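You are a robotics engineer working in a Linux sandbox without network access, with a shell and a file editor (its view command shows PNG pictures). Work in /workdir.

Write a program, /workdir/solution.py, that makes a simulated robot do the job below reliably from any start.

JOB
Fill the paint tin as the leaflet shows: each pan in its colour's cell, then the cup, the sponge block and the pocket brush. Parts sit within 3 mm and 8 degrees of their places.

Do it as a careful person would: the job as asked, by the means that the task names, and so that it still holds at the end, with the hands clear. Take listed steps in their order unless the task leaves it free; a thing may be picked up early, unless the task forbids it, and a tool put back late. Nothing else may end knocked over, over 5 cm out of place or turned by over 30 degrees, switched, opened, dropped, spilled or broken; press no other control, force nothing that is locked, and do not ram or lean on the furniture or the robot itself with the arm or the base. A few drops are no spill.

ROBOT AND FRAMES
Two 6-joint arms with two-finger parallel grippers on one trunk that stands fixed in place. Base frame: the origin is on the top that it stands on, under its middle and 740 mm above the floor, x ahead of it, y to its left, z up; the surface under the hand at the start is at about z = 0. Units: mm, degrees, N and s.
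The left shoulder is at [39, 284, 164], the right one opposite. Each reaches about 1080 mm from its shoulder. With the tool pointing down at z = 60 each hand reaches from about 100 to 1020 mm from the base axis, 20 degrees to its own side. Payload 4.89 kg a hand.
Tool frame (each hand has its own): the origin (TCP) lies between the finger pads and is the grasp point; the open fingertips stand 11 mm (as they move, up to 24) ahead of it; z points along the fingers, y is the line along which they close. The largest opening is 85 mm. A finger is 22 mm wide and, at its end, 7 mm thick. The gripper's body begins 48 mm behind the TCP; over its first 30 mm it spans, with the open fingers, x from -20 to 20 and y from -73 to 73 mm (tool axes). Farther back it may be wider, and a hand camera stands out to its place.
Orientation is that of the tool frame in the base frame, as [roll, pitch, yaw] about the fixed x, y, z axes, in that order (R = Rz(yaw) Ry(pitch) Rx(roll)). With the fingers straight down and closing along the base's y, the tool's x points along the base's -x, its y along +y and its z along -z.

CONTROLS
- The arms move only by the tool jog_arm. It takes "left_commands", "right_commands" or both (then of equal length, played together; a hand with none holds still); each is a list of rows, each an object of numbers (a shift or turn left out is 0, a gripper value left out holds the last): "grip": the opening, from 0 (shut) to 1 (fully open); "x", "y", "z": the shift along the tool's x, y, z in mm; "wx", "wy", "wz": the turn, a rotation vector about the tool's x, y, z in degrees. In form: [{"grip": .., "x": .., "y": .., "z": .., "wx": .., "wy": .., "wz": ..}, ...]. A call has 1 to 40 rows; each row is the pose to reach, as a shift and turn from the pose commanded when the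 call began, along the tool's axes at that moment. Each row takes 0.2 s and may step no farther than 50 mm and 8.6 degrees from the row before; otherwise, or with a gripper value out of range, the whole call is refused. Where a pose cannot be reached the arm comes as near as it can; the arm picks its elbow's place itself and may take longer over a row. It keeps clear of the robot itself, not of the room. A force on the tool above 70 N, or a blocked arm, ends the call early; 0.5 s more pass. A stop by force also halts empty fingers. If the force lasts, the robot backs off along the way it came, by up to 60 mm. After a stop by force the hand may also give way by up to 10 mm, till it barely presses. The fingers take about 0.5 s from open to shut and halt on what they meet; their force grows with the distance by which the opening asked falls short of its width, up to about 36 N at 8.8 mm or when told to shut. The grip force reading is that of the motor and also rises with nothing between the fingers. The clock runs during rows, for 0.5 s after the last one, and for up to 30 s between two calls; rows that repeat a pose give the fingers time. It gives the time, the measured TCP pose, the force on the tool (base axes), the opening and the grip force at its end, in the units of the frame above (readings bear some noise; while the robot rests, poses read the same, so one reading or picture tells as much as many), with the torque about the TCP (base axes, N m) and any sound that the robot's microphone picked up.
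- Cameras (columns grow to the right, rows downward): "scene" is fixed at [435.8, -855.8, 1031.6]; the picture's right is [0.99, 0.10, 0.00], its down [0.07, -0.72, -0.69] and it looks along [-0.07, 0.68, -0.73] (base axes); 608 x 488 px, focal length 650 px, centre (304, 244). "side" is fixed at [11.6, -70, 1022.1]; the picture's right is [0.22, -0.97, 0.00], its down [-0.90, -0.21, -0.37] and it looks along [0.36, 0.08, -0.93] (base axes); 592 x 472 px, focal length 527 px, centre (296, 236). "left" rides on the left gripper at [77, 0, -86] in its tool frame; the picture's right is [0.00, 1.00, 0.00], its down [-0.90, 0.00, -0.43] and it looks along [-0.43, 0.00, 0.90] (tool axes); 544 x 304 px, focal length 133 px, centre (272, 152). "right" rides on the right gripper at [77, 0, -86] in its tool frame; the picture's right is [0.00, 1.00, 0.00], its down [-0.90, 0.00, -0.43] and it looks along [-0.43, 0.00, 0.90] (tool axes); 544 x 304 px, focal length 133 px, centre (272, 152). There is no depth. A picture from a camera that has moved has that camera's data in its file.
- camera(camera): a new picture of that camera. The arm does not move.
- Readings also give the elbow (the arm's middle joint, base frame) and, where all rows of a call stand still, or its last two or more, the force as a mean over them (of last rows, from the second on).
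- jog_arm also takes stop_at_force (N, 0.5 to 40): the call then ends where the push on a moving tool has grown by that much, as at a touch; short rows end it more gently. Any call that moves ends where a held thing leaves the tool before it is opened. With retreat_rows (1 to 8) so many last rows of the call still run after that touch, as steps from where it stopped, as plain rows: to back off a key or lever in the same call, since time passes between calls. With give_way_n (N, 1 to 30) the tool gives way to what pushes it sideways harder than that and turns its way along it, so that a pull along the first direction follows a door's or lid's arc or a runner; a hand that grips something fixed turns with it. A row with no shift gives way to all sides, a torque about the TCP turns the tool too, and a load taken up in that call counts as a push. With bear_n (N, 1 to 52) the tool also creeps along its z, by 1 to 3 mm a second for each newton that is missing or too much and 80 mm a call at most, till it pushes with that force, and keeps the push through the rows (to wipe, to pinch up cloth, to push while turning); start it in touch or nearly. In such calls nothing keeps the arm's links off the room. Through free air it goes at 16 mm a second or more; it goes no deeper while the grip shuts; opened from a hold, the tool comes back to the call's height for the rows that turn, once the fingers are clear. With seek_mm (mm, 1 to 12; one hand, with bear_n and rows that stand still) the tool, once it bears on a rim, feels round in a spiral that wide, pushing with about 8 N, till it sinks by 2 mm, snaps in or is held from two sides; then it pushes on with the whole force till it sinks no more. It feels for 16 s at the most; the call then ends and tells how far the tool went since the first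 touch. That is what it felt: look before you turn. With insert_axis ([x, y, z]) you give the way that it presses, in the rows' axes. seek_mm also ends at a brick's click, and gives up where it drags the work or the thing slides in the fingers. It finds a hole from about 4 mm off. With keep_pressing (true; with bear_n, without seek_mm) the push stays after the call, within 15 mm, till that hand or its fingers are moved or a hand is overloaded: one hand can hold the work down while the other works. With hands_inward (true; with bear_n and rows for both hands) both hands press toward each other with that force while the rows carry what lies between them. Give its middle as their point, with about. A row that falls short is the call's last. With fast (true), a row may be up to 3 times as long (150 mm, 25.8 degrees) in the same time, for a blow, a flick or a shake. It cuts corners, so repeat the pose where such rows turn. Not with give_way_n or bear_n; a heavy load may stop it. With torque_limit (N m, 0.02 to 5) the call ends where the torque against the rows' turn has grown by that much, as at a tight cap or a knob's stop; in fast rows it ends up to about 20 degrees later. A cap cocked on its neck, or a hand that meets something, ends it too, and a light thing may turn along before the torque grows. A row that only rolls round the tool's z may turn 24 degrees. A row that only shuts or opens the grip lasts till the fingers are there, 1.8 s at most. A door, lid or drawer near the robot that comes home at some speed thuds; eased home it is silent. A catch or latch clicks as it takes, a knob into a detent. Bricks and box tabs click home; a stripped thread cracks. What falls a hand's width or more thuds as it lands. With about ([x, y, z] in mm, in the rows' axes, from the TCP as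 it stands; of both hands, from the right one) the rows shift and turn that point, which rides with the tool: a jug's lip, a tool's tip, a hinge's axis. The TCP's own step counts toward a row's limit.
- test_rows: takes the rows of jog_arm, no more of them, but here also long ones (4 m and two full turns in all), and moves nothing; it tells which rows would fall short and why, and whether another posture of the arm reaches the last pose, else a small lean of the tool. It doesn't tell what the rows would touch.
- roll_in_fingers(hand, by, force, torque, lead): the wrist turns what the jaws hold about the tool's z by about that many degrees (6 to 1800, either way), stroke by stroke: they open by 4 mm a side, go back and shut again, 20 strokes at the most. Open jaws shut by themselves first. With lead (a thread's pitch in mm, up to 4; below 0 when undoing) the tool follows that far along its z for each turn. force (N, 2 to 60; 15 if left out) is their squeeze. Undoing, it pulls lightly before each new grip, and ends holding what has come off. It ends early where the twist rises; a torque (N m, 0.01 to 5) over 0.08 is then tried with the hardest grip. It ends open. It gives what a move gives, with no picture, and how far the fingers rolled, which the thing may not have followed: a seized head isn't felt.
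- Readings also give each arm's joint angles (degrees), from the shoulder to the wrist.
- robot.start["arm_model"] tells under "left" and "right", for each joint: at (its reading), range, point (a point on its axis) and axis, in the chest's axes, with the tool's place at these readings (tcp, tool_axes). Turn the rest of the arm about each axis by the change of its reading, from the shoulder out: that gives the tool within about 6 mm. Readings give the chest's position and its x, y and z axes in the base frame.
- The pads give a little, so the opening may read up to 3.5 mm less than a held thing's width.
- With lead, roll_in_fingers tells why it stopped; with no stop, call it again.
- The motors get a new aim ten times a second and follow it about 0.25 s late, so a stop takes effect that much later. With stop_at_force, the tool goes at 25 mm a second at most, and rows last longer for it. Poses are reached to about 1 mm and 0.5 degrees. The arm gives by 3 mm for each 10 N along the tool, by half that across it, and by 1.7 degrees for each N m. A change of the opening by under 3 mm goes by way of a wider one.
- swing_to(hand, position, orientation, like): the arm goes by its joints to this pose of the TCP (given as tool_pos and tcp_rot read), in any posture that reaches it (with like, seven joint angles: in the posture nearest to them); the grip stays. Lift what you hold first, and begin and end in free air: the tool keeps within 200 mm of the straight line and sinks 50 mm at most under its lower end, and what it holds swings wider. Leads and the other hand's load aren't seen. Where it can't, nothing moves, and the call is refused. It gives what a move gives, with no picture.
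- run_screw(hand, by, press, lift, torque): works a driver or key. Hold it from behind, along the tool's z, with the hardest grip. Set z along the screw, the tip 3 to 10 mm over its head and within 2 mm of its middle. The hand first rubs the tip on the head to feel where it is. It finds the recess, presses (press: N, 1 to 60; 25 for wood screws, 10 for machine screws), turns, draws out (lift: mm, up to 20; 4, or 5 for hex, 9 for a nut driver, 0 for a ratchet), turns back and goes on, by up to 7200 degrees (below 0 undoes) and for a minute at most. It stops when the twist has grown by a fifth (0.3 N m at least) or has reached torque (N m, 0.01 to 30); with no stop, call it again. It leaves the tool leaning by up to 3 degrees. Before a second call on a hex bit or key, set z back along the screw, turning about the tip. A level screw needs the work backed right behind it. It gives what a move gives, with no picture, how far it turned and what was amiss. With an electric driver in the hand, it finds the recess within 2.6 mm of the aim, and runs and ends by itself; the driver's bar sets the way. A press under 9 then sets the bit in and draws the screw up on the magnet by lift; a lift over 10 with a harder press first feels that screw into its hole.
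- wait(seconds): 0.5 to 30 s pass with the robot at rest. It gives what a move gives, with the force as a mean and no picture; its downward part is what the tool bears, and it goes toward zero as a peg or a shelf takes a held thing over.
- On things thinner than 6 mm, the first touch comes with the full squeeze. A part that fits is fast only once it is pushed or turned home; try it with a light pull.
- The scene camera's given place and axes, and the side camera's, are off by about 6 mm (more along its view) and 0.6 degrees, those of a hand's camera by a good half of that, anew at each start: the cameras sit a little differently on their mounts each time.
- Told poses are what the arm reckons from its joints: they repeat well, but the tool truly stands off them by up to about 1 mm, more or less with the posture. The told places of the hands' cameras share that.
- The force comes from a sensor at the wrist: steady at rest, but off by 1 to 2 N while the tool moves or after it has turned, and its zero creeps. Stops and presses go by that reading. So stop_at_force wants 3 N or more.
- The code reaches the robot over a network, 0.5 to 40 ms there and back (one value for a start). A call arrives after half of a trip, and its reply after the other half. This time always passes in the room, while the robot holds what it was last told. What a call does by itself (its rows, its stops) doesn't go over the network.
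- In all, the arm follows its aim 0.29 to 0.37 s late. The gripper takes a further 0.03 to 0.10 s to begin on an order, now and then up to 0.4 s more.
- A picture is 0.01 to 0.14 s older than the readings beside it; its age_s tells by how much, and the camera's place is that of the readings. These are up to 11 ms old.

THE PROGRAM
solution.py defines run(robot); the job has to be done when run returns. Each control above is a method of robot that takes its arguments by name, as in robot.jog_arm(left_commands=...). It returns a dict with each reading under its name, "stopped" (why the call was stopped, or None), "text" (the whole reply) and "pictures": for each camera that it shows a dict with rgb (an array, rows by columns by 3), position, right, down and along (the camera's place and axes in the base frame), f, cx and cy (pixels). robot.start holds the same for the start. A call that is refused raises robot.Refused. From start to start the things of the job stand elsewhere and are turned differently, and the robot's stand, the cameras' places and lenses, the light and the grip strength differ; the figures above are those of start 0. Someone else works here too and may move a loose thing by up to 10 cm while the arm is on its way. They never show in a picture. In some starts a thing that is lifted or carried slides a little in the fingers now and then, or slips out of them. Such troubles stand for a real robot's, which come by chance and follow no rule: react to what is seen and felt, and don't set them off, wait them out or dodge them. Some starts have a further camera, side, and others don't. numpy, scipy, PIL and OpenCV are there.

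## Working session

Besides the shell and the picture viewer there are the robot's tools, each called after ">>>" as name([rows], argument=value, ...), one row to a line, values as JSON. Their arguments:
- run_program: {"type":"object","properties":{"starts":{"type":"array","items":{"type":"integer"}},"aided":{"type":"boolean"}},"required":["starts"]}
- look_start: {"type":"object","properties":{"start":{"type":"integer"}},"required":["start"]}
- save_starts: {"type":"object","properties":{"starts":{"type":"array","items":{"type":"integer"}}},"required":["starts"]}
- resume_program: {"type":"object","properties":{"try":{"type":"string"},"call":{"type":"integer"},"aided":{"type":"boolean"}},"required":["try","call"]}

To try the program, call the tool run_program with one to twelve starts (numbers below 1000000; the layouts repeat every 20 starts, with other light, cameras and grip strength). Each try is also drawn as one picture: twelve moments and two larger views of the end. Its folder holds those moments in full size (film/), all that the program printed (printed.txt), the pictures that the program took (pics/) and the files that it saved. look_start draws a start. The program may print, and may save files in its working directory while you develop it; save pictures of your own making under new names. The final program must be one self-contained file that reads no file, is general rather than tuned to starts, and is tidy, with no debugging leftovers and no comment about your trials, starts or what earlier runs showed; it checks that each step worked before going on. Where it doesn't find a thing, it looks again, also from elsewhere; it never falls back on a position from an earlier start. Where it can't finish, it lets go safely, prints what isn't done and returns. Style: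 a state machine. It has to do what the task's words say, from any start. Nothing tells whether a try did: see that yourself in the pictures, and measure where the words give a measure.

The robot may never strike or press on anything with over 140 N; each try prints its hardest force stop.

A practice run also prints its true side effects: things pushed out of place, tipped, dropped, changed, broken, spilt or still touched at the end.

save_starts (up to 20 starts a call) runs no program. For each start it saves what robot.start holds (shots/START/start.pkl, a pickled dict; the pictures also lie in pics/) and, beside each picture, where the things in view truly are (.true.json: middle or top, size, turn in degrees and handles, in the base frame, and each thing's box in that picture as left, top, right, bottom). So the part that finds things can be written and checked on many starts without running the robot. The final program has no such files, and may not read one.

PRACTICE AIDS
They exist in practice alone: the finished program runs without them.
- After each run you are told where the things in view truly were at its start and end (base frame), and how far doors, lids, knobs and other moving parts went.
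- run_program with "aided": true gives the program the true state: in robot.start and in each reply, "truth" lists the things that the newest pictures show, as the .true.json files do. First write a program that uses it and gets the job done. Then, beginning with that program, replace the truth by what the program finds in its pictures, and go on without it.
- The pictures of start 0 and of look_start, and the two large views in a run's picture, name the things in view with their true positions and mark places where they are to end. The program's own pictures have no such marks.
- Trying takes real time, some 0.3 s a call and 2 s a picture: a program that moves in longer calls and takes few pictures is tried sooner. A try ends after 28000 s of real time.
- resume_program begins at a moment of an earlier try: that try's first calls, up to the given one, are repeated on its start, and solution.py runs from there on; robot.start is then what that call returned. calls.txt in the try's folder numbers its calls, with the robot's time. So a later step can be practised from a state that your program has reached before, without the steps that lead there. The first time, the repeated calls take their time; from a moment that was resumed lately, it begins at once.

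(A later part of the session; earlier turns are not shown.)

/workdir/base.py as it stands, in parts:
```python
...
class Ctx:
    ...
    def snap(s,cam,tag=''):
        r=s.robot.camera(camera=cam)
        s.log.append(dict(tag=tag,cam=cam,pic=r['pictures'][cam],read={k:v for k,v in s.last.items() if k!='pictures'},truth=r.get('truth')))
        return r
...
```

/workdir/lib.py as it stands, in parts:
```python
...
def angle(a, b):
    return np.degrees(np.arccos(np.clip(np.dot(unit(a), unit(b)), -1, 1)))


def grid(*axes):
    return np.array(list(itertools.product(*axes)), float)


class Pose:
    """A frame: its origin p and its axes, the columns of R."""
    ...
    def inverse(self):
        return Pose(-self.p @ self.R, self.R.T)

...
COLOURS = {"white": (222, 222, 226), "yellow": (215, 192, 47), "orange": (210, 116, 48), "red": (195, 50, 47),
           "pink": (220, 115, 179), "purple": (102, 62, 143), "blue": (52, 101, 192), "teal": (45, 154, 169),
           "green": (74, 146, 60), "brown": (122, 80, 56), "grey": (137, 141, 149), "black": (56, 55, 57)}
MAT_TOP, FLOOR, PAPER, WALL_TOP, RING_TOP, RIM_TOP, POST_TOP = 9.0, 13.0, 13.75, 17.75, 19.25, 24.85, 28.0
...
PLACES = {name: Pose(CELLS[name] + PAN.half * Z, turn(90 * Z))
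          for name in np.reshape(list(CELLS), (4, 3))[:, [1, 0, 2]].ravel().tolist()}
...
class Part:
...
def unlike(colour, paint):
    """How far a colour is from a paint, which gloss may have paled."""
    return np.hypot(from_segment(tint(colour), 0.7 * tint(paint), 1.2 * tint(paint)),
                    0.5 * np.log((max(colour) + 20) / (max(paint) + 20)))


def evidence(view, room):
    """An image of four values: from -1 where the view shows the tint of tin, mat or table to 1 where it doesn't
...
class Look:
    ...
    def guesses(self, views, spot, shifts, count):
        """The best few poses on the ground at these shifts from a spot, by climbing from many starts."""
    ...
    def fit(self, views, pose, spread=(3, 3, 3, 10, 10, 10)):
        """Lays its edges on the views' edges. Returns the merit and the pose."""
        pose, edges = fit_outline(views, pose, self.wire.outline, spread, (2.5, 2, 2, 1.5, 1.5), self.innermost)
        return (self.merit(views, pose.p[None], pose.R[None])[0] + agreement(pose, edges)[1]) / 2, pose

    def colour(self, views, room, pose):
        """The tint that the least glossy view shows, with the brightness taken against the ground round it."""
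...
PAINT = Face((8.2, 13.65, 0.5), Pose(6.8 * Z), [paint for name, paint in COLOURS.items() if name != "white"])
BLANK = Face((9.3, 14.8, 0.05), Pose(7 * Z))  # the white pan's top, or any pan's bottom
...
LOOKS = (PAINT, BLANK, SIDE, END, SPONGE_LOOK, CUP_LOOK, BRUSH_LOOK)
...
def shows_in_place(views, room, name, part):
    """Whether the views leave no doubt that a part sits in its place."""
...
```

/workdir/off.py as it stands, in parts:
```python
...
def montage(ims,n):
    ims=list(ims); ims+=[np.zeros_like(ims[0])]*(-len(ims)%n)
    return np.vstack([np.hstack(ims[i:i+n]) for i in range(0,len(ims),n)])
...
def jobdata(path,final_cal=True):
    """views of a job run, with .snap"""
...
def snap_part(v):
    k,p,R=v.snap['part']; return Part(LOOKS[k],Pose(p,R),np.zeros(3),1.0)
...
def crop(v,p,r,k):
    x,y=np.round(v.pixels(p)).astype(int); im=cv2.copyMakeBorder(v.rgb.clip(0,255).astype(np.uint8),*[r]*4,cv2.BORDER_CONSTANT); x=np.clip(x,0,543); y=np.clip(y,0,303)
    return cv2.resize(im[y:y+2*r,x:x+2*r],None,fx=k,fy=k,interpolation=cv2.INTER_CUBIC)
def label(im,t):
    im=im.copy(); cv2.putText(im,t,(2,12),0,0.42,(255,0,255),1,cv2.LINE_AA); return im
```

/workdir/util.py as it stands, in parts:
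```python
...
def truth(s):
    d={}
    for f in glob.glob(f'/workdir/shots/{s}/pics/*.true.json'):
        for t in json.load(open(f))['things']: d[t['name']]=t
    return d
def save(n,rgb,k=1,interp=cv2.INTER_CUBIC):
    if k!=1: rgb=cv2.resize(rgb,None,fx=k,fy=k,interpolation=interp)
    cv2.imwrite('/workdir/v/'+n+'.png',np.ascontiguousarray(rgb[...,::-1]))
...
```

```bash
cd /workdir && cat src/65_find.py | grep -v "note(" | sed -n 1,361p
```

```text
# ---------------------------------------------------------------------------------------------------------------------
# Finding the parts
# ---------------------------------------------------------------------------------------------------------------------

GROUND_LEVEL = 175.0  # colours are given as they look beside a mat or table of this brightness
LEAST_MERIT, SURE_MERIT = 0.47, 0.72
LEAST_CHANGE = 0.055


def tint(colours):
    """The colours without their brightness, so that shadows drop out: log(red / green) and log(green / blue)."""
    logs = np.log(np.asarray(colours, np.float32) + 8)
    return logs[..., :2] - logs[..., 1:]


def from_segment(points, a, b):
    share = np.clip((points - a) @ (b - a) / ((b - a) @ (b - a) + 1e-9), 0, 1)
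    return np.linalg.norm(points - a - share[..., None] * (b - a), axis=-1)


def unlike(colour, paint):
    """How far a colour is from a paint, which gloss may have paled."""
    return np.hypot(from_segment(tint(colour), 0.7 * tint(paint), 1.2 * tint(paint)),
                    0.5 * np.log((max(colour) + 20) / (max(paint) + 20)))


def evidence(view, room):
    """An image of four values: from -1 where the view shows the tint of tin, mat or table to 1 where it doesn't
    (0 where a known thing stands), and the log of red, green and blue. It is NaN behind the hand."""
    colours = view.rgb / view.arm.balance
    tints = tint(cv2.GaussianBlur(colours, (0, 0), 0.5))
    mat = [block(room.tin, MAT_X, MAT_Y, (0, MAT_TOP)).corners()]
    tin = [block(room.tin, TIN_X, TIN_Y, (MAT_TOP, RIM_TOP)).corners()]
    others = tin_stops(room.tin) + room.rests + leaflet_solids(room.leaflet)
    others += [Solid(room.tin @ Pose(middle), np.r_[SWATCH_HALF, 0]) for middle in SWATCHES.values()]
    others += [part.solid for part in room.placed.values()]
    known = ~view.cover([solid.corners() for solid in others], grow=1) & (view.free > 0)
    on_tin = view.cover(tin, grow=1)
    reach = view.cover([block(room.tin, (-130, 300), (-470, 470), (0, 0)).corners()])
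    near_mat = view.cover(mat, grow=3)
    on_mat = cv2.erode(view.cover([mat[0][1::2]]).astype(np.uint8), np.ones((7, 7), np.uint8)) > 0

    def typical(where, usual):
        return np.median(tints[where], 0) if where.sum() > 1500 else np.array(usual, np.float32)

    mat_tint = typical(on_mat & known & ~on_tin, (0.04, 0.12))
    wood_tint = typical(reach & known & ~near_mat, (0.22, 0.37))
    odd = np.select([on_tin, on_mat, near_mat],
                    [from_segment(tints, 0 * mat_tint, 1.25 * mat_tint) / 0.075,
                     from_segment(tints, 0.9 * mat_tint, 1.25 * mat_tint) / 0.065,
                     from_segment(tints, 0.9 * mat_tint, 1.5 * wood_tint) / 0.075],
                    from_segment(tints, 0.7 * wood_tint, 1.4 * wood_tint) / 0.09)
    image = np.dstack([np.clip(2 * odd - 2, -1, 1) * known, np.log(colours + 20)]).astype(np.float32)
    image[view.free == 0] = np.nan
    return image


class Look:
    """A way in which a part shows in pictures. It has a frame of its own, whose pose in the part's is seat.
    Its colour, which is one of paints, is read at the points of patch."""
    innermost = False

    def __init__(self, kind, seat, wire, rests, paints, patch):
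        self.kind, self.seat, self.wire, self.paints, self.patch = kind, seat, wire, paints, patch
        leans = [np.zeros(3)] + [25 * axis for axis in (X, -X, Y, -Y) if kind is not BRUSH]
        yaws = np.arange(0, 360, 8) if kind is BRUSH else np.arange(0, 180, 15)
        self.starts = np.array([turn(yaw * Z) @ turn(lean) @ rest
                                for rest, lean, yaw in itertools.product(rests, leans, yaws)])

    def merit(self, views, places, axes):
        """For many poses at once: how well they explain the views, up to 1."""
        raise NotImplementedError

    def guesses(self, views, spot, shifts, count):
        """The best few poses on the ground at these shifts from a spot, by climbing from many starts."""
        axes = np.repeat(self.starts, len(shifts), 0)
        places = spot + np.tile(shifts, (len(self.starts), 1))
        up = axes[:, 2] @ self.seat.R.T
        places[:, 2] += self.kind.extent(up) + up @ self.seat.p
        merit = self.merit(views, places, axes).reshape(-1, len(shifts))
        starts = np.argsort(-merit.max(1))[:8]
        starts = len(shifts) * starts + merit[starts].argmax(1)
        places, axes = places[starts], axes[starts]
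        random = np.random.default_rng(0)
        for size in (2.2, 1.6, 1.2, 0.9, 0.6):
            steps = random.normal(size=(40, 6)) * size * np.r_[1, 1, 1, [55 / self.kind.half.max()] * 3]
            steps[0] = 0
            places = (places[:, None] + steps[:, :3]).reshape(-1, 3)
            axes = (turn(steps[:, 3:]) @ axes[:, None]).reshape(-1, 3, 3)
            merit = self.merit(views, places, axes).reshape(-1, len(steps))
            best = merit.argmax(1) + len(steps) * np.arange(len(merit))
            places, axes = places[best], axes[best]
        return [Pose(places[i], axes[i]) for i in np.argsort(-merit.max(1))[:count]]

    def fit(self, views, pose, spread=(3, 3, 3, 10, 10, 10)):
        """Lays its edges on the views' edges. Returns the merit and the pose."""
        pose, edges = fit_outline(views, pose, self.wire.outline, spread, (2.5, 2, 2, 1.5, 1.5), self.innermost)
        return (self.merit(views, pose.p[None], pose.R[None])[0] + agreement(pose, edges)[1]) / 2, pose

    def colour(self, views, room, pose):
        """The tint that the least glossy view shows, with the brightness taken against the ground round it."""
        ring = circle_edges(pose.p, 38, 24)[0]
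        ring[:, 2] = room.ground(ring)
        colours = np.array([np.median(view.colours(pose.world(self.patch)), 0) for view in views]) + 1
        grounds = [np.percentile(view.colours(ring).max(1) / np.where(room.in_tin(ring), 1.2, 1), 65) for view in views]
        purest = colours[colours.min(1).argmin()]
        return purest / purest.max() * GROUND_LEVEL * np.median(colours.max(1) / grounds)


class Silhouette(Look):
    """A body of this shape that differs from the ground all over."""

    def __init__(self, kind, shape, seat, rests, paint, patch, markings=()):
        super().__init__(kind, seat, Wire(shape.edges(2.5) + [(outline, Z, Z, True) for outline in markings]),
                         rests, [paint], patch)
        self.rough = Wire(shape.edges(7.4))

    def covers(self, seen):
        """From -1 to 1: whether the body is where this evidence was read. Before known things, its tint tells."""
        likeness = 1 - np.linalg.norm(seen[:, 1:3] - seen[:, 2:] - tint(self.paints[0]), axis=1) / 0.13
        return np.where(seen[:, 0] == 0, np.maximum(likeness, -1), seen[:, 0])

    def gain(self, inside, outside):
        contrast = np.minimum(np.abs(inside - outside)[:, 1:].max(1) / 0.35, 1)
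        return 0.35 * (self.covers(inside) - self.covers(outside)) + 0.3 * contrast

    def merit(self, views, places, axes):
        points, normals = self.rough.points, self.rough.normals
        outward = 1.8 * unit(normals.sum(1))
        merit = np.zeros(len(places))
        for view in views:
            eyes = np.einsum("nij,ni->nj", axes, view.camera.p - places)
            facing = np.einsum("mkj,nj->nmk", normals, eyes) > (normals * points[:, None]).sum(2)
            pose, point = np.nonzero(facing[..., 0] != facing[..., 1])
            inside, outside = (sample(view.evidence, view.pixels(
                places[pose] + np.einsum("nij,nj->ni", axes[pose], points[point] + side * outward[point])))
                for side in (-1, 1))
            gain = np.nan_to_num(self.gain(inside, outside))
            merit += np.bincount(pose, gain, len(places)) / np.bincount(pose, minlength=len(places))
        return merit / len(views)


class Handle(Silhouette):
    """The brush's red half. The other half mirrors the ground, and only tells the two ends apart."""

    def gain(self, inside, outside):
        return np.clip((inside - outside) @ np.array([0, 1, -1, 0]) / 0.6, -1, 1)

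    def merit(self, views, places, axes):
        metal = places[:, None] + grid((-3, 0, 3), (-3, 0, 3), (-38, -48, -58, -82)) @ axes.transpose(0, 2, 1)
        there = np.mean([np.nan_to_num(sample(view.evidence, view.pixels(metal))[..., 0]) for view in views], (0, 2))
        return 0.9 * super().merit(views, places, axes) + 0.15 * (there + 1)


class Face(Look):
    """The face of a pan that looks up, as a patch of one colour. The pan's sides mirror the ground and tell little."""
    innermost = True

    def __init__(self, half, seat, paints=(COLOURS["white"],)):
        super().__init__(PAN, seat, Wire(box_edges(np.array(half), 2.0, sharp=False)), [np.eye(3)], paints,
                         grid((-0.45, 0, 0.45), (-0.55, 0, 0.55), (0,)) * half)
        self.border, along = rectangle_edges(np.zeros(3), half[:2], 4.8)
        self.outward = np.cross(along, Z)

    def merit(self, views, places, axes):
        probes = np.vstack([self.patch[[0, 2, 6, 8]]] + [self.border + out * self.outward for out in (-1.6, 0.8, 2.0)])
        points = places[:, None] + probes @ axes.transpose(0, 2, 1)
        merit = np.zeros(len(places))
        for view in views:
            seen = sample(view.evidence, view.pixels(points))[..., 1:]
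            change = np.abs(seen[:, 4:] - seen[:, :4].mean(1, keepdims=True)).max(2).reshape(len(places), 3, -1)
            inside, outside = change[:, 0], change[:, 1:].max(1)
            merit += np.nan_to_num((outside - inside) / (outside + inside + 0.08)).mean(1)
        return 1.3 * merit / len(views) - 0.15 * (1 - axes[:, 2, 2])


PAINT = Face((8.2, 13.65, 0.5), Pose(6.8 * Z), [paint for name, paint in COLOURS.items() if name != "white"])
BLANK = Face((9.3, 14.8, 0.05), Pose(7 * Z))  # the white pan's top, or any pan's bottom
SIDE = Face((7, 15, 0.05), Pose((9.5, 0, -0.5), turn(90 * Y)))
END = Face((9.5, 7, 0.05), Pose((0, 15, -0.5), turn(-90 * X)))
SPONGE_LOOK = Silhouette(SPONGE, Kind("", (33.3, 25.2, 17)), Pose(), [np.eye(3), turn(90 * X), turn(90 * Y)],
                         (200, 171, 86), grid((-4, 4), (-4, 4), (-3, 3)))
CUP_LOOK = Silhouette(CUP, CUP, Pose(), [np.eye(3), turn(90 * Y)], (139, 159, 174),
                      circle_edges(10.5 * Z, 15.5, 12)[0], [circle_edges(11 * Z, 14, 30)])
BRUSH_LOOK = Handle(BRUSH, Kind("", (10.8, 10.8, 59), round=True), Pose(30 * Z), [turn(90 * Y)], (155, 50, 50),
                    grid((0,), (0,), (-20, -10, 0, 10, 20)))
LOOKS = (PAINT, BLANK, SIDE, END, SPONGE_LOOK, CUP_LOOK, BRUSH_LOOK)


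def best_views(views, point, count):
    """The nearest views that show a point, from places well apart."""
    around = point + grid((-12, 12), (-12, 12), (0,))
    chosen = []
    for view in sorted(views, key=lambda view: np.linalg.norm(view.camera.p - point)):
        sight = view.camera.p - point
        apart = all(angle(sight, other.camera.p - point) > 10 for other in chosen)
        if apart and angle(sight, Z) < 58 and view.shows(around).all():
            chosen.append(view)
    return chosen[:count]


def spots(views, room, middle, half):
    """Places within a rectangle where the views agree that something stands on the ground, the clearest first."""
    xs, ys = (np.arange(-h - 30, h + 30, 2.0) for h in half)
    points = middle * (1, 1, 0) + np.stack([*np.meshgrid(xs, ys, indexing="ij"), np.zeros((len(xs), len(ys)))], -1)
    points[..., 2] = room.ground(points)
    total, weight = np.zeros((2, *points.shape[:2]))
    for view in views:
        seen = np.nan_to_num(sample(view.evidence, view.pixels(points + 13 * Z))[..., 0])
        steep = unit(view.camera.p - points)[..., 2]
        total += seen * steep ** 4 * (steep > 0.5)
        weight += np.abs(seen) * steep ** 4 * (steep > 0.5)
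    filled = np.maximum(total / (weight + 0.15), 0).astype(np.float32)
    blob = cv2.GaussianBlur(filled, (0, 0), 3) - cv2.GaussianBlur(filled, (0, 0), 11)
    peaks = (blob == cv2.dilate(blob, np.ones((11, 11), np.uint8))) & (blob > 0.15)
    peaks[:15] = peaks[-15:] = peaks[:, :15] = peaks[:, -15:] = False
    peaks &= ~room.in_tin(points, -4)
    return points[peaks][np.argsort(-blob[peaks])]


def strays(before, after, room):
    """Places on the tin where two views from one pose differ, the clearest first."""
    xs, ys = (np.arange(low - 30, high + 30, 1.5) for low, high in (TIN_X, TIN_Y))
    points = room.tin.world(grid(xs, ys, (FLOOR,))).reshape(len(xs), len(ys), 3)
    shown = before.shows(points + 12 * Z) & after.shows(points + 12 * Z)
    old, new = (np.log(cv2.GaussianBlur(view.colours(points + 12 * Z) * shown[..., None], (0, 0), 1.5) + 20)
                for view in (before, after))
    edginess = cv2.GaussianBlur(np.hypot(*np.gradient(old, axis=(0, 1))), (0, 0), 1.5)
    change = (np.abs(new - old) - 1.6 * edginess).max(2)
    blob = cv2.GaussianBlur(np.clip(change, 0, 0.2), (0, 0), 6)
    peaks = (blob == cv2.dilate(blob, np.ones((25, 25), np.uint8))) & (blob > LEAST_CHANGE) & room.in_tin(points, 10)
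    return list(points[peaks][np.argsort(-blob[peaks])])


def settle(part, views, room):
    """Fits a part's pose again. It is taken to lie level on the ground unless it clearly leans on something."""
    look, kind, seat = part.look, part.kind, part.seat
    merit, pose = look.fit(views, part.seen)
    part.pose = pose = pose @ seat.inverse()
    if kind.round and part.tilt > 3:
        across = unit(np.cross(Z, pose.R[:, 2]))
        part.pose = pose = Pose(pose.p, np.column_stack([np.cross(across, pose.R[:, 2]), across, pose.R[:, 2]]))
    up = np.eye(3)[np.abs(pose.R[2]).argmax()] * np.sign(pose.R[2])
    lean = angle(pose.R @ up, Z)
    drop = pose.p[2] - room.ground(pose.p) - kind.extent(up)
    raised = kind is BRUSH and drop > 4
    level = pose.nudged(np.r_[0, 0, 0, lean * unit(np.cross(pose.R @ up, Z))])
    if not raised:
        sight = np.mean([(pose.p - view.camera.p) / (view.camera.p - pose.p)[2] for view in views], 0)
        level = level.shifted(drop * sight)
    for _ in range(2):
        level_merit, level = look.fit(views, level @ seat, (3, 3, 2 if raised else 0.01, 0.01, 0.01, 10))
        level = level @ seat.inverse()
    around = np.vstack([pose.world(1.2 * kind.skin), pose.p])
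    propped = np.ptp(room.ground(around)) > 0 or room.in_tin(around, 10).any()
    is_level = level_merit > merit - (0.25 if not propped else 0.1 if lean < 12 and abs(drop) < 2.5 else 0.02)
    part.pose, part.flat = level if is_level else pose, is_level and not raised


def recognise(views, room, spot, known=None):
    """The loose part that best explains what the views show at a spot; None if none does. known is a part that is
    thought to be about there. On the tin, which is busy and mirrors, nothing else is sought."""
    on_tin = room.in_tin(spot, 10)
    taken = Obstacles(room.furniture() + [part.solid for part in room.placed.values()])
    parts = []
    for look in [look for look in LOOKS if views and not (known and on_tin and look.kind is not known.kind)]:
        same = known and known.look is look
        paints = [known.colour] if same and on_tin else look.paints
        aside = (-12, -6, 0, 6, 12) if on_tin or look.kind is BRUSH else (-4, 0, 4)
        heights = (0, 5, 10, 15) if on_tin else (0, 8) if look.kind is BRUSH else (0,)
        guesses = look.guesses(views, spot, grid(aside, aside, heights), 6 if len(heights) > 1 else 2)
        for guess in guesses + ([known.seen] if same else []):
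            merit, pose = look.fit(views, guess)
            colour = look.colour(views, room, pose)
            merit -= 2 * max(min(unlike(colour, paint) for paint in paints) - (0.25 if on_tin else 0.1), 0)
            pose = pose @ look.seat.inverse()
            if same and on_tin and look.kind is BRUSH and pose.R[:, 2] @ known.pose.R[:, 2] < 0:
                merit -= 0.15  # its metal half doesn't show there, so it is taken to point the way it did
            if taken.distance(pose.p[None])[0] > 2 and pose.p[2] > room.ground(pose.p) - 4:
                parts.append(Part(look, pose, paints[0] if same and on_tin else colour, merit))
    part = max(parts, key=lambda part: part.merit, default=None)
    if not part or part.merit < LEAST_MERIT + 0.1 * room.in_tin(part.pose.p):
        return None
    settle(part, views, room)
    return part


def face_paint(part, views):
    """Of a pan that lies on a side: makes its z point to the darker or more colourful face, as the likelier top."""
    paintedness = []
    for end in (1, -1):
        normal = end * part.pose.R[:, 2]
        points = part.pose.world(grid((-4, 0, 4), (-7, 0, 7), (7.3 * end,)))
        view = min(views, key=lambda view: angle(view.camera.p - part.pose.p, normal))
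        colour = np.median(view.colours(points), 0)
        paintedness.append(np.linalg.norm(tint(colour)) - np.log(colour.max() + 20))
    if paintedness[0] < paintedness[1]:
        part.swap_faces()


def softened(image):
    """The image, blurred just enough to undo the halos of a camera that sharpens its edges."""
    fine, coarse = (np.percentile(np.hypot(*np.gradient(version)), 99.5)
                    for version in (image, cv2.GaussianBlur(image, (0, 0), 1.5)))
    return cv2.GaussianBlur(image, (0, 0), 0.9 * np.sqrt(max(fine / coarse - 1.95, 0.01)))


def rim_strength(view, face):
    """How deep a furrow a near view shows along the nearest edge of a pan's blank face; None if it doesn't show that
    edge. Round the paint runs a rim with a furrow, while from the bottom to the side the shade changes in steps."""
    eye = face.local(view.camera.p)
    axis = np.abs(eye[:2]).argmax()
    out, along = np.eye(3)[axis] * np.sign(eye[axis]), np.eye(3)[1 - axis]
    edge = out * PAN.half - 0.5 * Z
    across = unit(np.cross(along, eye - edge))
    length = PAN.half[1 - axis] - 2.5
    strip = face.world(edge + np.arange(-length, length, 0.5)[:, None, None] * along
                       + np.arange(-3.7, 3.1, 0.2)[:, None] * across * np.sign(across @ out))
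    if (eye - edge) @ out < 0.33 * eye[2] or not view.shows(strip).all():
        return None
    shade = np.log(sample(softened(view.rgb[..., 2].copy()), view.pixels(strip), cv2.INTER_CUBIC) + 10)
    shade = cv2.GaussianBlur(shade, (0, 0), sigmaX=0.6, sigmaY=1)
    banks = np.minimum(np.maximum.accumulate(shade, 1), np.maximum.accumulate(shade[:, ::-1], 1)[:, ::-1])
    return np.percentile((banks - shade).max(1), 85)


def brush_rests(brush):
    level = Pose(brush.pose.p * (1, 1, 0), brush.pose.R @ turn(-90 * Y))
    return [block(level, (x - 5, x + 5), (-16, 16), (0, brush.pose.p[2] + 3)) for x in (-40, 40)]


def find_parts(views, room, middle, half, known=None):
    """Makes the room's loose parts within a rectangle, but for any on the tin, those that the views show there.
    known is the part at which all of them were aimed, if there is one."""
    room.loose = [part for part in room.loose
                  if (np.abs(part.pose.p - middle)[:2] > half).any() or room.in_tin(part.pose.p)]
    found = []
    for spot in spots(views, room, middle, half):
        found.append(recognise(views if known else best_views(views, spot, 4), room, spot, known))
    for part in sorted(filter(None, found), key=lambda part: (part.kind is not BRUSH, -part.merit)):
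        taken = [other.solid for other in room.loose + list(room.placed.values())]
        taken += room.rests * (part.kind is not BRUSH)
        if not taken or Obstacles(taken).distance(part.pose.p[None])[0] > 4:
            room.loose.append(part)
            if part.kind is BRUSH and not (part.flat or room.rests or room.placed):
                room.rests = brush_rests(part)


def name_parts(room):
    """The loose parts by the names of their places. Pans are named all together, by their paint."""
    named = {part.kind.name: part for part in sorted(room.loose, key=lambda part: part.merit) if part.kind is not PAN}
    pans = [part for part in room.loose if part.kind is PAN and part.tilt < 50]
    names = [name for name in COLOURS if name not in room.placed]
    if pans and names:
        misfits = np.array([[unlike(pan.colour, COLOURS[name]) for name in names] for pan in pans])
        favour = np.array([[0.06 + 0.01 * pan.merit + pan.rims[0]] for pan in pans])
        gains = (favour - misfits ** 2) * (misfits < 0.24)
        named.update({names[j]: pans[i] for i, j in zip(*linear_sum_assignment(-gains)) if gains[i, j]})
    return named
```

```bash
cd /workdir && cat off.py util.py; sed -n '/\[112\]/,/\[125\]/p' runs/022_start36/notes.txt | cut -c1-170; cat src/50_shapes.py
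```

```text
"""offline helpers"""
import pickle, numpy as np, cv2, importlib, sys, time
import lib
from lib import *
lib.note=lambda *a,**k:None
from util import save, load, truth
class FakeRobot:
    class Refused(Exception): pass
    def __init__(s,start): s.start=start
def rig_of(s): return Rig(FakeRobot(load(s%20)))
def mkview(rig,e):
    rig.readings=e['read']; return View(getattr(rig,e['cam']),e['pic'])
def draw(view,things,k=3,crop=None):
    im=cv2.resize(view.rgb.clip(0,255).astype(np.uint8),None,fx=k,fy=k,interpolation=cv2.INTER_CUBIC)
    for pts,col in things:
        for u in view.pixels(pts): 
            if np.abs(u).max()<2000: cv2.circle(im,tuple(np.round(((u+.5)*k-.5)*16).astype(int).tolist()),14,col,-1,cv2.LINE_AA,4)
    return im
import glob, os
RUNS={int(p.split('start')[1]):p for p in sorted(glob.glob('/workdir/runs/008_*')+glob.glob('/workdir/runs/009_*')+glob.glob('/workdir/runs/011_*'))}
def dataset(path):
    if isinstance(path,int): path=RUNS[path]
    s=int(path.split('start')[1]); D=pickle.load(open(path+'/log.pkl','rb')); rig=rig_of(s); room=Room()
    room.tin=Pose(*D['tin']); room.leaflet=Pose(*D['leaflet'])
    for e in D['log']:
        a=getattr(rig,e['cam']); a.mount=Pose(*e['mount']); a.offset=e['offset']; a.balance=e['balance']
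    if path in RUNS.values():
        C=pickle.load(open('/workdir/cal.pkl','rb')); room.tin=Pose(*C[s])
        for a in rig.arms: c=C[s,a.side]; a.mount=Pose(c[0],c[1]); a.offset=c[2]; a.balance=c[3]; a.palette=c[4]
    views=[]
    for i,e in enumerate(D['log']):
        v=mkview(rig,e); v.tag=e['tag']; v.truth={t['name']:t for t in e['truth'] or []}; v.index=i; v.read=e['read']; views.append(v)
    return rig,room,views
def montage(ims,n):
    ims=list(ims); ims+=[np.zeros_like(ims[0])]*(-len(ims)%n)
    return np.vstack([np.hstack(ims[i:i+n]) for i in range(0,len(ims),n)])
np.set_printoptions(suppress=True,linewidth=200)
def kind_of(n): return PAN if 'pan' in n else CUP if 'cup' in n else SPONGE if 'sponge' in n else BRUSH if 'brush' in n else None
def alltruth(views):
    T={}
    for v in views:
        for n,t in v.truth.items():
            if kind_of(n): T.setdefault(n,t)
    return T
def pose_err(kind,pose,t):
    """position error, tilt, yaw error (flat parts only)"""
    d=pose.p-t['centre']; up=np.abs(pose.R[2]); 
    tilt=np.degrees(np.arccos(up[2])); tt=min(t['tilt'],180-t['tilt'])
    yaw=np.degrees(np.arctan2(pose.R[1,0],pose.R[0,0]))
    dy=(yaw-t['yaw']+90)%180-90 if tt<45 and not kind.round else 0
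    return d,tilt-tt,dy
def drawpart(v,kind,pose,wire=None,r=30,k=5,extra=()):
    u=v.pixels(pose.p); x,y=np.round(u).astype(int)
    im=draw(v,[(pose.world((wire or kind.fine).outline(v,pose)[0]),(255,0,255))]+list(extra),k=k)
    im=cv2.copyMakeBorder(im,*[r*k]*4,cv2.BORDER_CONSTANT); x=np.clip(x,0,543); y=np.clip(y,0,303)
    return im[y*k:(y+2*r)*k,x*k:(x+2*r)*k].copy()
def jobdata(path,final_cal=True):
    """views of a job run, with .snap"""
    if not path.startswith('/'): path=sorted(glob.glob('/workdir/runs/'+path))[0]
    s=int(path.split('start')[1]); D=pickle.load(open(path+'/log.pkl','rb')); rig=rig_of(s); room=Room()
    room.tin=Pose(*D['tin']); room.leaflet=Pose(*D['leaflet'])
    for e in D['log']:
        a=getattr(rig,e['cam']); a.mount=Pose(*e['mount']); a.offset=e['offset']; a.balance=e['balance']
    views=[]
    for i,e in enumerate(D['log']):
        v=mkview(rig,e); v.tag=e['tag']; v.truth={t['name']:t for t in e['truth'] or []}; v.index=i; v.read=e['read']; v.snap=e['snap']; views.append(v)
    room.notes=D['notes']
    return rig,room,views
def snap_part(v):
    k,p,R=v.snap['part']; return Part(LOOKS[k],Pose(p,R),np.zeros(3),1.0)
def true_of(v,p): return min(v.truth.values(),key=lambda t:np.linalg.norm(p-t['centre']))
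def crop(v,p,r,k):
    x,y=np.round(v.pixels(p)).astype(int); im=cv2.copyMakeBorder(v.rgb.clip(0,255).astype(np.uint8),*[r]*4,cv2.BORDER_CONSTANT); x=np.clip(x,0,543); y=np.clip(y,0,303)
    return cv2.resize(im[y:y+2*r,x:x+2*r],None,fx=k,fy=k,interpolation=cv2.INTER_CUBIC)
def label(im,t):
    im=im.copy(); cv2.putText(im,t,(2,12),0,0.42,(255,0,255),1,cv2.LINE_AA); return im
import pickle, json, glob, numpy as np, cv2
def load(s): return pickle.load(open(f'/workdir/shots/{s}/start.pkl','rb'))
def truth(s):
    d={}
    for f in glob.glob(f'/workdir/shots/{s}/pics/*.true.json'):
        for t in json.load(open(f))['things']: d[t['name']]=t
    return d
def save(n,rgb,k=1,interp=cv2.INTER_CUBIC):
    if k!=1: rgb=cv2.resize(rgb,None,fx=k,fy=k,interpolation=interp)
    cv2.imwrite('/workdir/v/'+n+'.png',np.ascontiguousarray(rgb[...,::-1]))
def proj(p,P):
    d=np.asarray(P,float)-p['position']
    z=d@p['along']
    return np.stack([p['cx']+p['f']*(d@p['right'])/z, p['cy']+p['f']*(d@p['down'])/z],-1)
def ortho(p,x0,x1,y0,y1,z,res=1.0):
    xs=np.arange(x1,x0,-res); ys=np.arange(y1,y0,-res)
    X,Y=np.meshgrid(xs,ys,indexing='ij')
    uv=proj(p,np.stack([X,Y,np.full_like(X,z)],-1)).astype(np.float32)-0.5
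    return cv2.remap(p['rgb'],uv[...,0],uv[...,1],cv2.INTER_CUBIC)
  [112] hover merit=0.65 gap=[0.55,2.09]
  [112] gripped slip=[0.,0.11,-0.4] true grey p d=[-0.9,-0.4,-0.5] tilt=0/0 yaw=180.0
  plan right final=True w=19.0 depth=1.4 lean=0 look0 flat=True tilt=0 m=0.76
  [112] lifted  true grey p d=[-0.9,-0.2,-0.8] tilt=0/0 yaw=180.0
  [113] insert shift=[-0.26,0.7,0.] height=2.3 seen=True true grey p d=[-1.,0.1,-0.2] tilt=0/0 yaw=90.0
  [113] press height=-0.6 moved=[-0.28,0.63,-0.6] true grey p d=[-0.9,0.,-1.1] tilt=0/0 yaw=90.0
  [114] check merit=0.48 gap=[1.63,0.08] unlike=0.04 true grey p d=[0.6,0.7,0.5] tilt=0/0 yaw=90.0
522s INSPECT grey look0 [262.,-11.,20.] tilt0 m0.76
  [117] inspected look1 m=0.70 true grey p d=[0.,0.3,1.1] tilt=0/12
  [118] hover merit=0.57 gap=[1.43,0.57]
  [118] gripped slip=[-0.,-0.57,-0.21] true grey p d=[0.1,-0.5,-1.1] tilt=0/168 yaw=90.0
  plan right final=False w=19.0 depth=-3.2 lean=12 look1 flat=False tilt=168 m=0.70
  [118] lifted  true grey p d=[-0.5,-0.6,-0.8] tilt=1/168 yaw=90.0
  [118] put down height=0.79 true grey p d=[0.5,-0.7,-0.7] tilt=11/180 yaw=120.0
553s INSPECT grey look1 [297.,-166.,17.] tilt180 m0.70
  [121] inspected look0 m=0.76 true grey p d=[-0.4,1.,0.5] tilt=0/0
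  [122] hover merit=0.73 gap=[0.25,1.18]
  [122] gripped slip=[0.,-0.24,0.1] true grey p d=[-0.6,-0.4,-0.5] tilt=0/0 yaw=120.0
  plan right final=True w=19.0 depth=0.9 lean=0 look0 flat=True tilt=0 m=0.76
  [122] lifted  true grey p d=[0.1,0.,-0.3] tilt=0/0 yaw=120.0
  [123] insert shift=[0.17,-0.14,0.] height=2.6 seen=True true grey p d=[-0.3,-0.1,-0.9] tilt=0/0 yaw=90.0
  [123] press height=-0.3 moved=[-0.08,0.62,-0.3] true grey p d=[-0.4,0.,-0.8] tilt=0/0 yaw=90.0
  [124] check merit=0.43 gap=[1.19,1.06] unlike=0.18 true grey p d=[0.4,0.7,0.5] tilt=0/0 yaw=90.0
584s INSPECT brown look0 [381.,260.,16.] tilt0 m0.80
  [128] inspected look0 m=0.95 true brown  d=[0.,1.,0.5] tilt=0/0
  [129] hover merit=0.92 gap=[0.33,2.17]
  [129] gripped slip=[-0.26,-0.,0.1] true brown  d=[-1.,0.7,-0.5] tilt=0/0 yaw=53.0
  plan left final=True w=30.0 depth=0.9 lean=0 look0 flat=True tilt=0 m=0.95
  [129] lifted  true brown  d=[-0.8,1.,-0.9] tilt=0/0 yaw=54.0
  [130] insert shift=[0.19,-0.12,0.] height=2.1 seen=True true brown  d=[0.7,0.1,1.6] tilt=0/0 yaw=-90.0
  [130] press height=2. moved=[0.56,-0.3,2.] true brown  d=[0.9,-0.2,1.5] tilt=0/0 yaw=-90.0
  [130] seek height=2.2 moved=[-1.44,-0.5,2.2] true brown  d=[1.1,-0.4,1.7] tilt=1/1 yaw=-90.0
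  [131] check merit=0.8 gap=[0.74,1.41] unlike=0.03 true brown  d=[-0.8,0.7,0.5] tilt=0/0 yaw=-90.0
624s INSPECT black look0 [368.,353.,16.] tilt0 m0.81
  [135] inspected look0 m=0.82 true black  d=[-0.,1.2,0.5] tilt=0/0
  [136] hover merit=0.86 gap=[0.64,0.9]
  [136] gripped slip=[-0.3,-0.,-0.39] true black  d=[1.,0.4,-0.5] tilt=1/0 yaw=117.0
  plan left final=True w=30.0 depth=1.4 lean=0 look0 flat=True tilt=0 m=0.82
  [136] lifted  true black  d=[1.,0.2,-0.7] tilt=0/0 yaw=117.0
  [137] insert shift=[0.25,0.06,0.] height=0.19 seen=True true black  d=[0.5,-0.5,-0.3] tilt=1/0 yaw=90.0
  [138] check merit=0.73 gap=[0.39,1.38] unlike=0.17 true black  d=[-0.8,0.4,0.5] tilt=0/0 yaw=90.0
656s INSPECT cup look5 [246.,-218.,20.] tilt0 m0.64
  [142] inspected look5 m=0.77 true small  d=[-0.4,1.,0.] tilt=0/0
  [143] hover merit=0.77 gap=[0.37,4.17]
  [143] gripped slip=[0.02,0.08,0.38] true small  d=[0.3,-0.1,-0.] tilt=0/0 yaw=138.0
  plan right final=True w=34.0 depth=2.6 lean=0 look5 flat=True tilt=0 m=0.77
  [143] lifted  true small  d=[0.1,-0.1,0.2] tilt=0/0 yaw=138.0
  [144] insert shift=[0.09,-0.27,0.] height=0.09 seen=True true small  d=[0.1,-0.1,0.1] tilt=0/0 yaw=-147.0
  [145] check merit=0.56 gap=[1.18,0.13] unlike=0.04 true small  d=[-0.6,0.3,0.] tilt=0/0 yaw=-147.0
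688s INSPECT sponge block look4 [360.,-235.,18.] tilt0 m0.82
  [149] inspected look4 m=0.82 true sponge d=[-0.2,0.6,0.] tilt=0/0
  [150] hover merit=0.8 gap=[0.38,0.72]
  [150] gripped slip=[-0.1,-0.,-0.24] true sponge d=[-0.6,-0.6,-1.] tilt=0/0 yaw=27.0
  plan right final=True w=26.0 depth=2.2 lean=0 look4 flat=True tilt=0 m=0.82
  [150] lifted  true sponge d=[-0.1,0.,-1.] tilt=0/0 yaw=27.0
  [151] insert shift=[-0.59,0.19,0.] height=-0.81 seen=True true sponge d=[-0.2,-0.2,-0.8] tilt=0/0 yaw=91.0
  [152] check merit=0.71 gap=[1.09,1.19] unlike=0.02 true sponge d=[0.,0.5,0.] tilt=0/0 yaw=91.0
716s INSPECT brush look6 [390.,308.,23.] tilt90 m0.94
  [156] inspected look6 m=0.92 true pocket d=[0.2,0.9,-0.2] tilt=90/90
  [157] hover merit=0.73 gap=[0.85,1.57]
  [157] gripped slip=[0.26,-0.,0.12] true pocket d=[-0.2,0.9,0.2] tilt=90/90 yaw=90.0
  plan left final=True w=11.5 depth=4.3 lean=0 look6 flat=False tilt=90 m=0.92
  [157] lifted  true pocket d=[-0.2,0.9,-0.1] tilt=90/90 yaw=90.0
  [158] insert shift=[-0.44,0.7,0.] height=0.26 seen=True true pocket d=[1.2,-0.4,0.5] tilt=90/90 yaw=0.0
744s INSPECT brush look6 [290.,25.,33.] tilt90 m0.92
  [162] inspected look6 m=0.85 true pocket d=[0.,0.8,-0.5] tilt=90/90
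751s REVIEW None look6 [290.,25.,27.] tilt90 m0.85
  [167] recheck merit=0.76 gap=[1.02,0.39] unlike=0.16
  [167] recheck merit=0.97 gap=[0.53,0.26] unlike=0.1
  [167] recheck merit=0.78 gap=[0.2,0.31] unlike=0.25
  [167] recheck merit=0.68 gap=[1.15,0.09] unlike=0.27
  [167] recheck merit=0.86 gap=[0.69,0.03] unlike=0.2
  [167] recheck merit=0.83 gap=[0.48,0.21] unlike=0.16
  [167] recheck merit=0.84 gap=[0.61,0.12] unlike=0.2
  [167] recheck merit=0.82 gap=[0.64,0.14] unlike=0.12
  [167] recheck merit=0.64 gap=[0.61,1.39] unlike=0.21
  [167] recheck merit=0.67 gap=[0.46,1.11] unlike=0.3
  [167] recheck merit=0.8 gap=[0.55,0.85] unlike=0.24
  [167] recheck merit=0.86 gap=[0.36,0.18] unlike=0.17
  [167] recheck merit=0.68 gap=[0.84,0.9] unlike=0.16
  [167] recheck merit=0.86 gap=[0.79,0.46] unlike=0.24
  [167] recheck merit=0.85 gap=[0.47,0.4] unlike=0.18
# ---------------------------------------------------------------------------------------------------------------------
# The parts' shapes. A part's z is up when it stands upright; the brush's z points to its red end.
# ---------------------------------------------------------------------------------------------------------------------

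class Wire:
    """Points along a shape's edges. Each entry is an outline, the normals of the two faces that meet there, and
    whether the edge is a true one or only shows in the silhouette of a round side."""

    def __init__(self, entries):
        self.points, self.directions = joined([outline for outline, *_ in entries])
        self.normals = np.vstack([np.stack(np.broadcast_arrays(a, b, outline[0])[:2], 1)
                                  for outline, a, b, _ in entries])
        self.sharp = np.concatenate([np.full(len(outline[0]), sharp) for outline, *_, sharp in entries])

    def outline(self, view, pose):
        """The edges that a view shows, but for the inner one of a face that it sees edge on."""
        facing = (self.normals * unit(pose.local(view.camera.p) - self.points)[:, None]).sum(2)
        least, most = facing.min(1), facing.max(1)
        shown = ((least < 0) & (most > 0)) | (self.sharp & (least > 0.15))
        return self.points[shown], self.directions[shown]


def box_edges(half, step, sharp=True):
    entries = []
    for (along, a, b), (i, j) in itertools.product(((X, Y, Z), (Y, Z, X), (Z, X, Y)), grid((-1, 1), (-1, 1))):
        ends = [(end * along + i * a + j * b) * half for end in (-1, 1)]
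        entries.append((line_edge(*ends, step), i * a, j * b, sharp))
    return entries


def cylinder_edges(radius, half_length, step):
    entries = []
    for end in (-1, 1):
        ring = circle_edges(end * half_length * Z, radius, int(2 * np.pi * radius / step) + 1)
        entries.append((ring, end * Z, unit(ring[0] * (1, 1, 0)), True))
    for around in np.arange(0, 360, 15):
        before, spoke, after = turn(np.outer(around + np.array([-7.5, 0, 7.5]), Z)) @ X
        entries.append((line_edge(radius * spoke - half_length * Z, radius * spoke + half_length * Z, step),
                        before, after, False))
    return entries


class Kind:
    """A box, or a cylinder about its z."""

    def __init__(self, name, size, round=False):
        self.name, self.half, self.round = name, np.array(size) / 2, round
        if round:
            self.skin = np.vstack([circle_edges(z, self.half[0], 16)[0]
                                   for z in along_line(-self.half * Z, self.half * Z, 11)])
        else:
            points = grid(*[np.linspace(-1, 1, 4)] * 3)
            self.skin = points[np.abs(points).max(1) == 1] * self.half

    def edges(self, step):
        return cylinder_edges(*self.half[1:], step) if self.round else box_edges(self.half, step)

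    def extent(self, directions):
        """How far it reaches from its middle in these directions, given in its own frame."""
        reach = np.abs(directions) * self.half
        return np.linalg.norm(reach[..., :2], axis=-1) + reach[..., 2] if self.round else reach.sum(-1)


PAN = Kind("pan", (19, 30, 15))
SPONGE = Kind("sponge block", (34, 26, 18))
CUP = Kind("cup", (34, 34, 22), round=True)
BRUSH = Kind("brush", (11.5, 11.5, 120), round=True)

# The parts' places in the tin, in the leaflet's order. Of each step's three pans the middle one goes first: a cradle
# stands at its end, so the fingers need the room at its sides.
PLACES = {name: Pose(CELLS[name] + PAN.half * Z, turn(90 * Z))
          for name in np.reshape(list(CELLS), (4, 3))[:, [1, 0, 2]].ravel().tolist()}
PLACES[CUP.name] = Pose(CUP_RING + CUP.half * Z)
PLACES[SPONGE.name] = Pose(SPONGE_FRAME + SPONGE.half * Z, turn(90 * Z))
PLACES[BRUSH.name] = Pose((0, np.mean(CRADLES), 27), turn(-90 * Z) @ turn(90 * Y))


@dataclass(eq=False)
class Part:
    look: "Look"
    pose: Pose
    colour: np.ndarray
    merit: float
    flat: bool = False  # lies level on the ground
    inspected: bool = False
    rims: tuple = (0.0, 0.0)  # a pan's rim_strength on its top and on its bottom, where these were seen to be blank

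    @property
    def kind(self):
        return self.look.kind

    @property
    def solid(self):
        return Solid(self.pose, self.kind.half, self.kind.round)

    @property
    def tilt(self):
        return angle(self.pose.R[:, 2], Z)

    @property
    def upright(self):
        return self.flat and self.tilt < 5

    @property
    def seen(self):
        """The pose of its look. A pan's bottom has the look of the white pan's top."""
        return self.pose @ self.seat

    @property
    def seat(self):
        return Pose(R=turn(180 * Y)) @ self.look.seat if self.look is BLANK and self.tilt > 90 else self.look.seat

    def swap_faces(self):
        """Takes a pan's top for its bottom, and its bottom for its top."""
        axis = Y if self.look is BLANK else self.look.seat.R[:, 2]
        self.pose, self.rims = self.pose @ Pose(R=turn(180 * axis)), self.rims[::-1]
```

```bash
cd /workdir && cat > t31.py <<'E'
from off import *
rig,room,views=jobdata('022_start36')
ims=[]
for i in (114,115,116,117,124,167):
    v=views[i]; p=np.array(v.truth['grey paint pan']['centre']) if 'grey paint pan' in v.truth else np.array([262,-11,21.])
    ims.append(label(crop(v,p+7*Z,30,5),f'{i} {v.tag}'))
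save('a',montage(ims,3))
E
python3 t31.py
```

```text
(no output)
```

View /workdir/v/a.png

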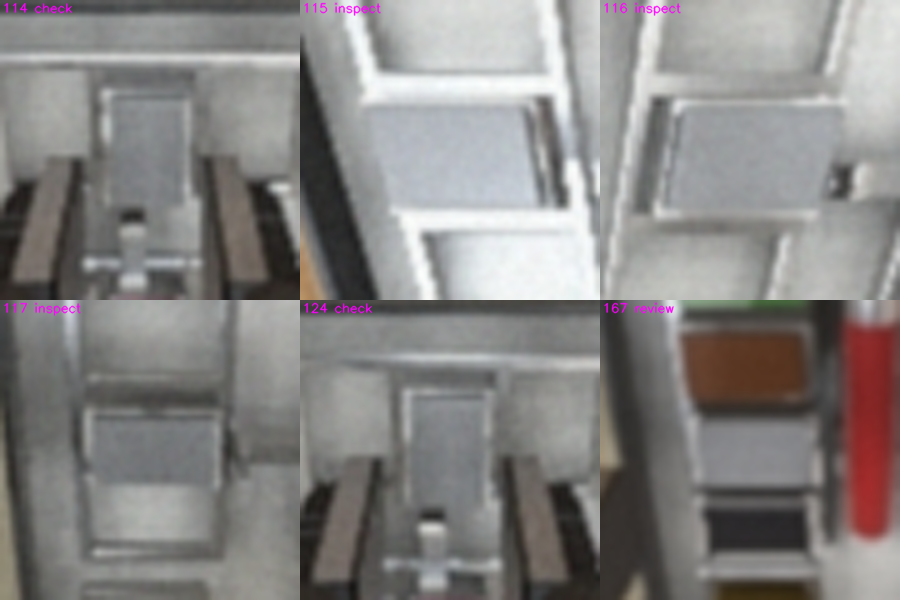

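```bash
cd /workdir && cat > t32.py <<'E'
from off import *
rig,room,views=jobdata('022_start36')
v=views[117]; room.tin=Pose(*views[118].snap['tin'])
for n in v.snap['placed']:
    look=BLANK if n=='white' else PAINT
    room.placed[n]=Part(look,room.tin@PLACES[n],np.array(COLOURS[n],float),1)
vs=views[115:118]
for w in vs+[views[114]]: w.evidence=evidence(w,room)
known=snap_part(views[115]); known.colour=np.array(COLOURS['grey'],float)
spot=known.pose.p*(1,1,0)+FLOOR*Z
for look in (PAINT,BLANK):
    aside=(-12,-6,0,6,12)
    for g in look.guesses(vs,spot,grid(aside,aside,(0,5,10,15)),6)+([known.seen] if look is PAINT else []):
        m,pose=look.fit(vs,g); c=look.colour(vs,room,pose)
        print(LOOKS.index(look),round(m,2),(pose@look.seat.inverse()).p.round(1),round(angle(pose.R[:,2],Z)),c.round(),round(unlike(c,COLOURS['grey']),2),round(unlike(c,COLOURS['white']),2))
print(shows_in_place(vs,room,'grey',known), (room.tin@PLACES['grey']).p)
seat=room.tin@PLACES['grey']@PAINT.seat
for s in (vs,[views[114]]):
    m,seen=PAINT.fit(s,seat,(2,2,.01,.01,.01,5)); print(m,seen.p-seat.p)
E
python3 t32.py
```

```text
0 0.69 [263.1 -11.3  21.3] 5 [172. 178. 191.] 0.11 0.1
0 0.7 [263.1 -11.3  21.4] 5 [171. 176. 190.] 0.11 0.1
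0 0.7 [263.1 -11.3  21.3] 5 [171. 177. 190.] 0.11 0.1
0 0.69 [263.1 -11.3  21.3] 5 [173. 178. 192.] 0.11 0.1
0 0.7 [263.1 -11.3  21.3] 5 [172. 178. 191.] 0.11 0.1
0 0.69 [263.1 -11.3  21.3] 5 [172. 178. 191.] 0.11 0.1
0 0.69 [263.1 -11.3  21.3] 5 [173. 178. 192.] 0.11 0.1
1 0.7 [263.  -11.3  19.9] 12 [175. 180. 194.] 0.12 0.09
1 0.7 [262.9 -11.3  19.9] 12 [174. 180. 193.] 0.12 0.09
1 0.7 [263.  -11.3  19.9] 12 [175. 180. 194.] 0.12 0.09
1 0.7 [263.2 -11.3  19.8] 12 [174. 179. 193.] 0.12 0.09
1 0.65 [263.  -11.3  20. ] 8 [171. 176. 188.] 0.1 0.1
1 0.65 [262.9 -11.4  19.8] 7 [174. 180. 193.] 0.11 0.09
True [262.46431164 -11.53853366  20.5       ]
0.6686385172456317 [ 0.32615877 -0.39009536  0.00167563]
0.4329994403263496 [ 1.52910817  0.00980202 -0.00006718]
```

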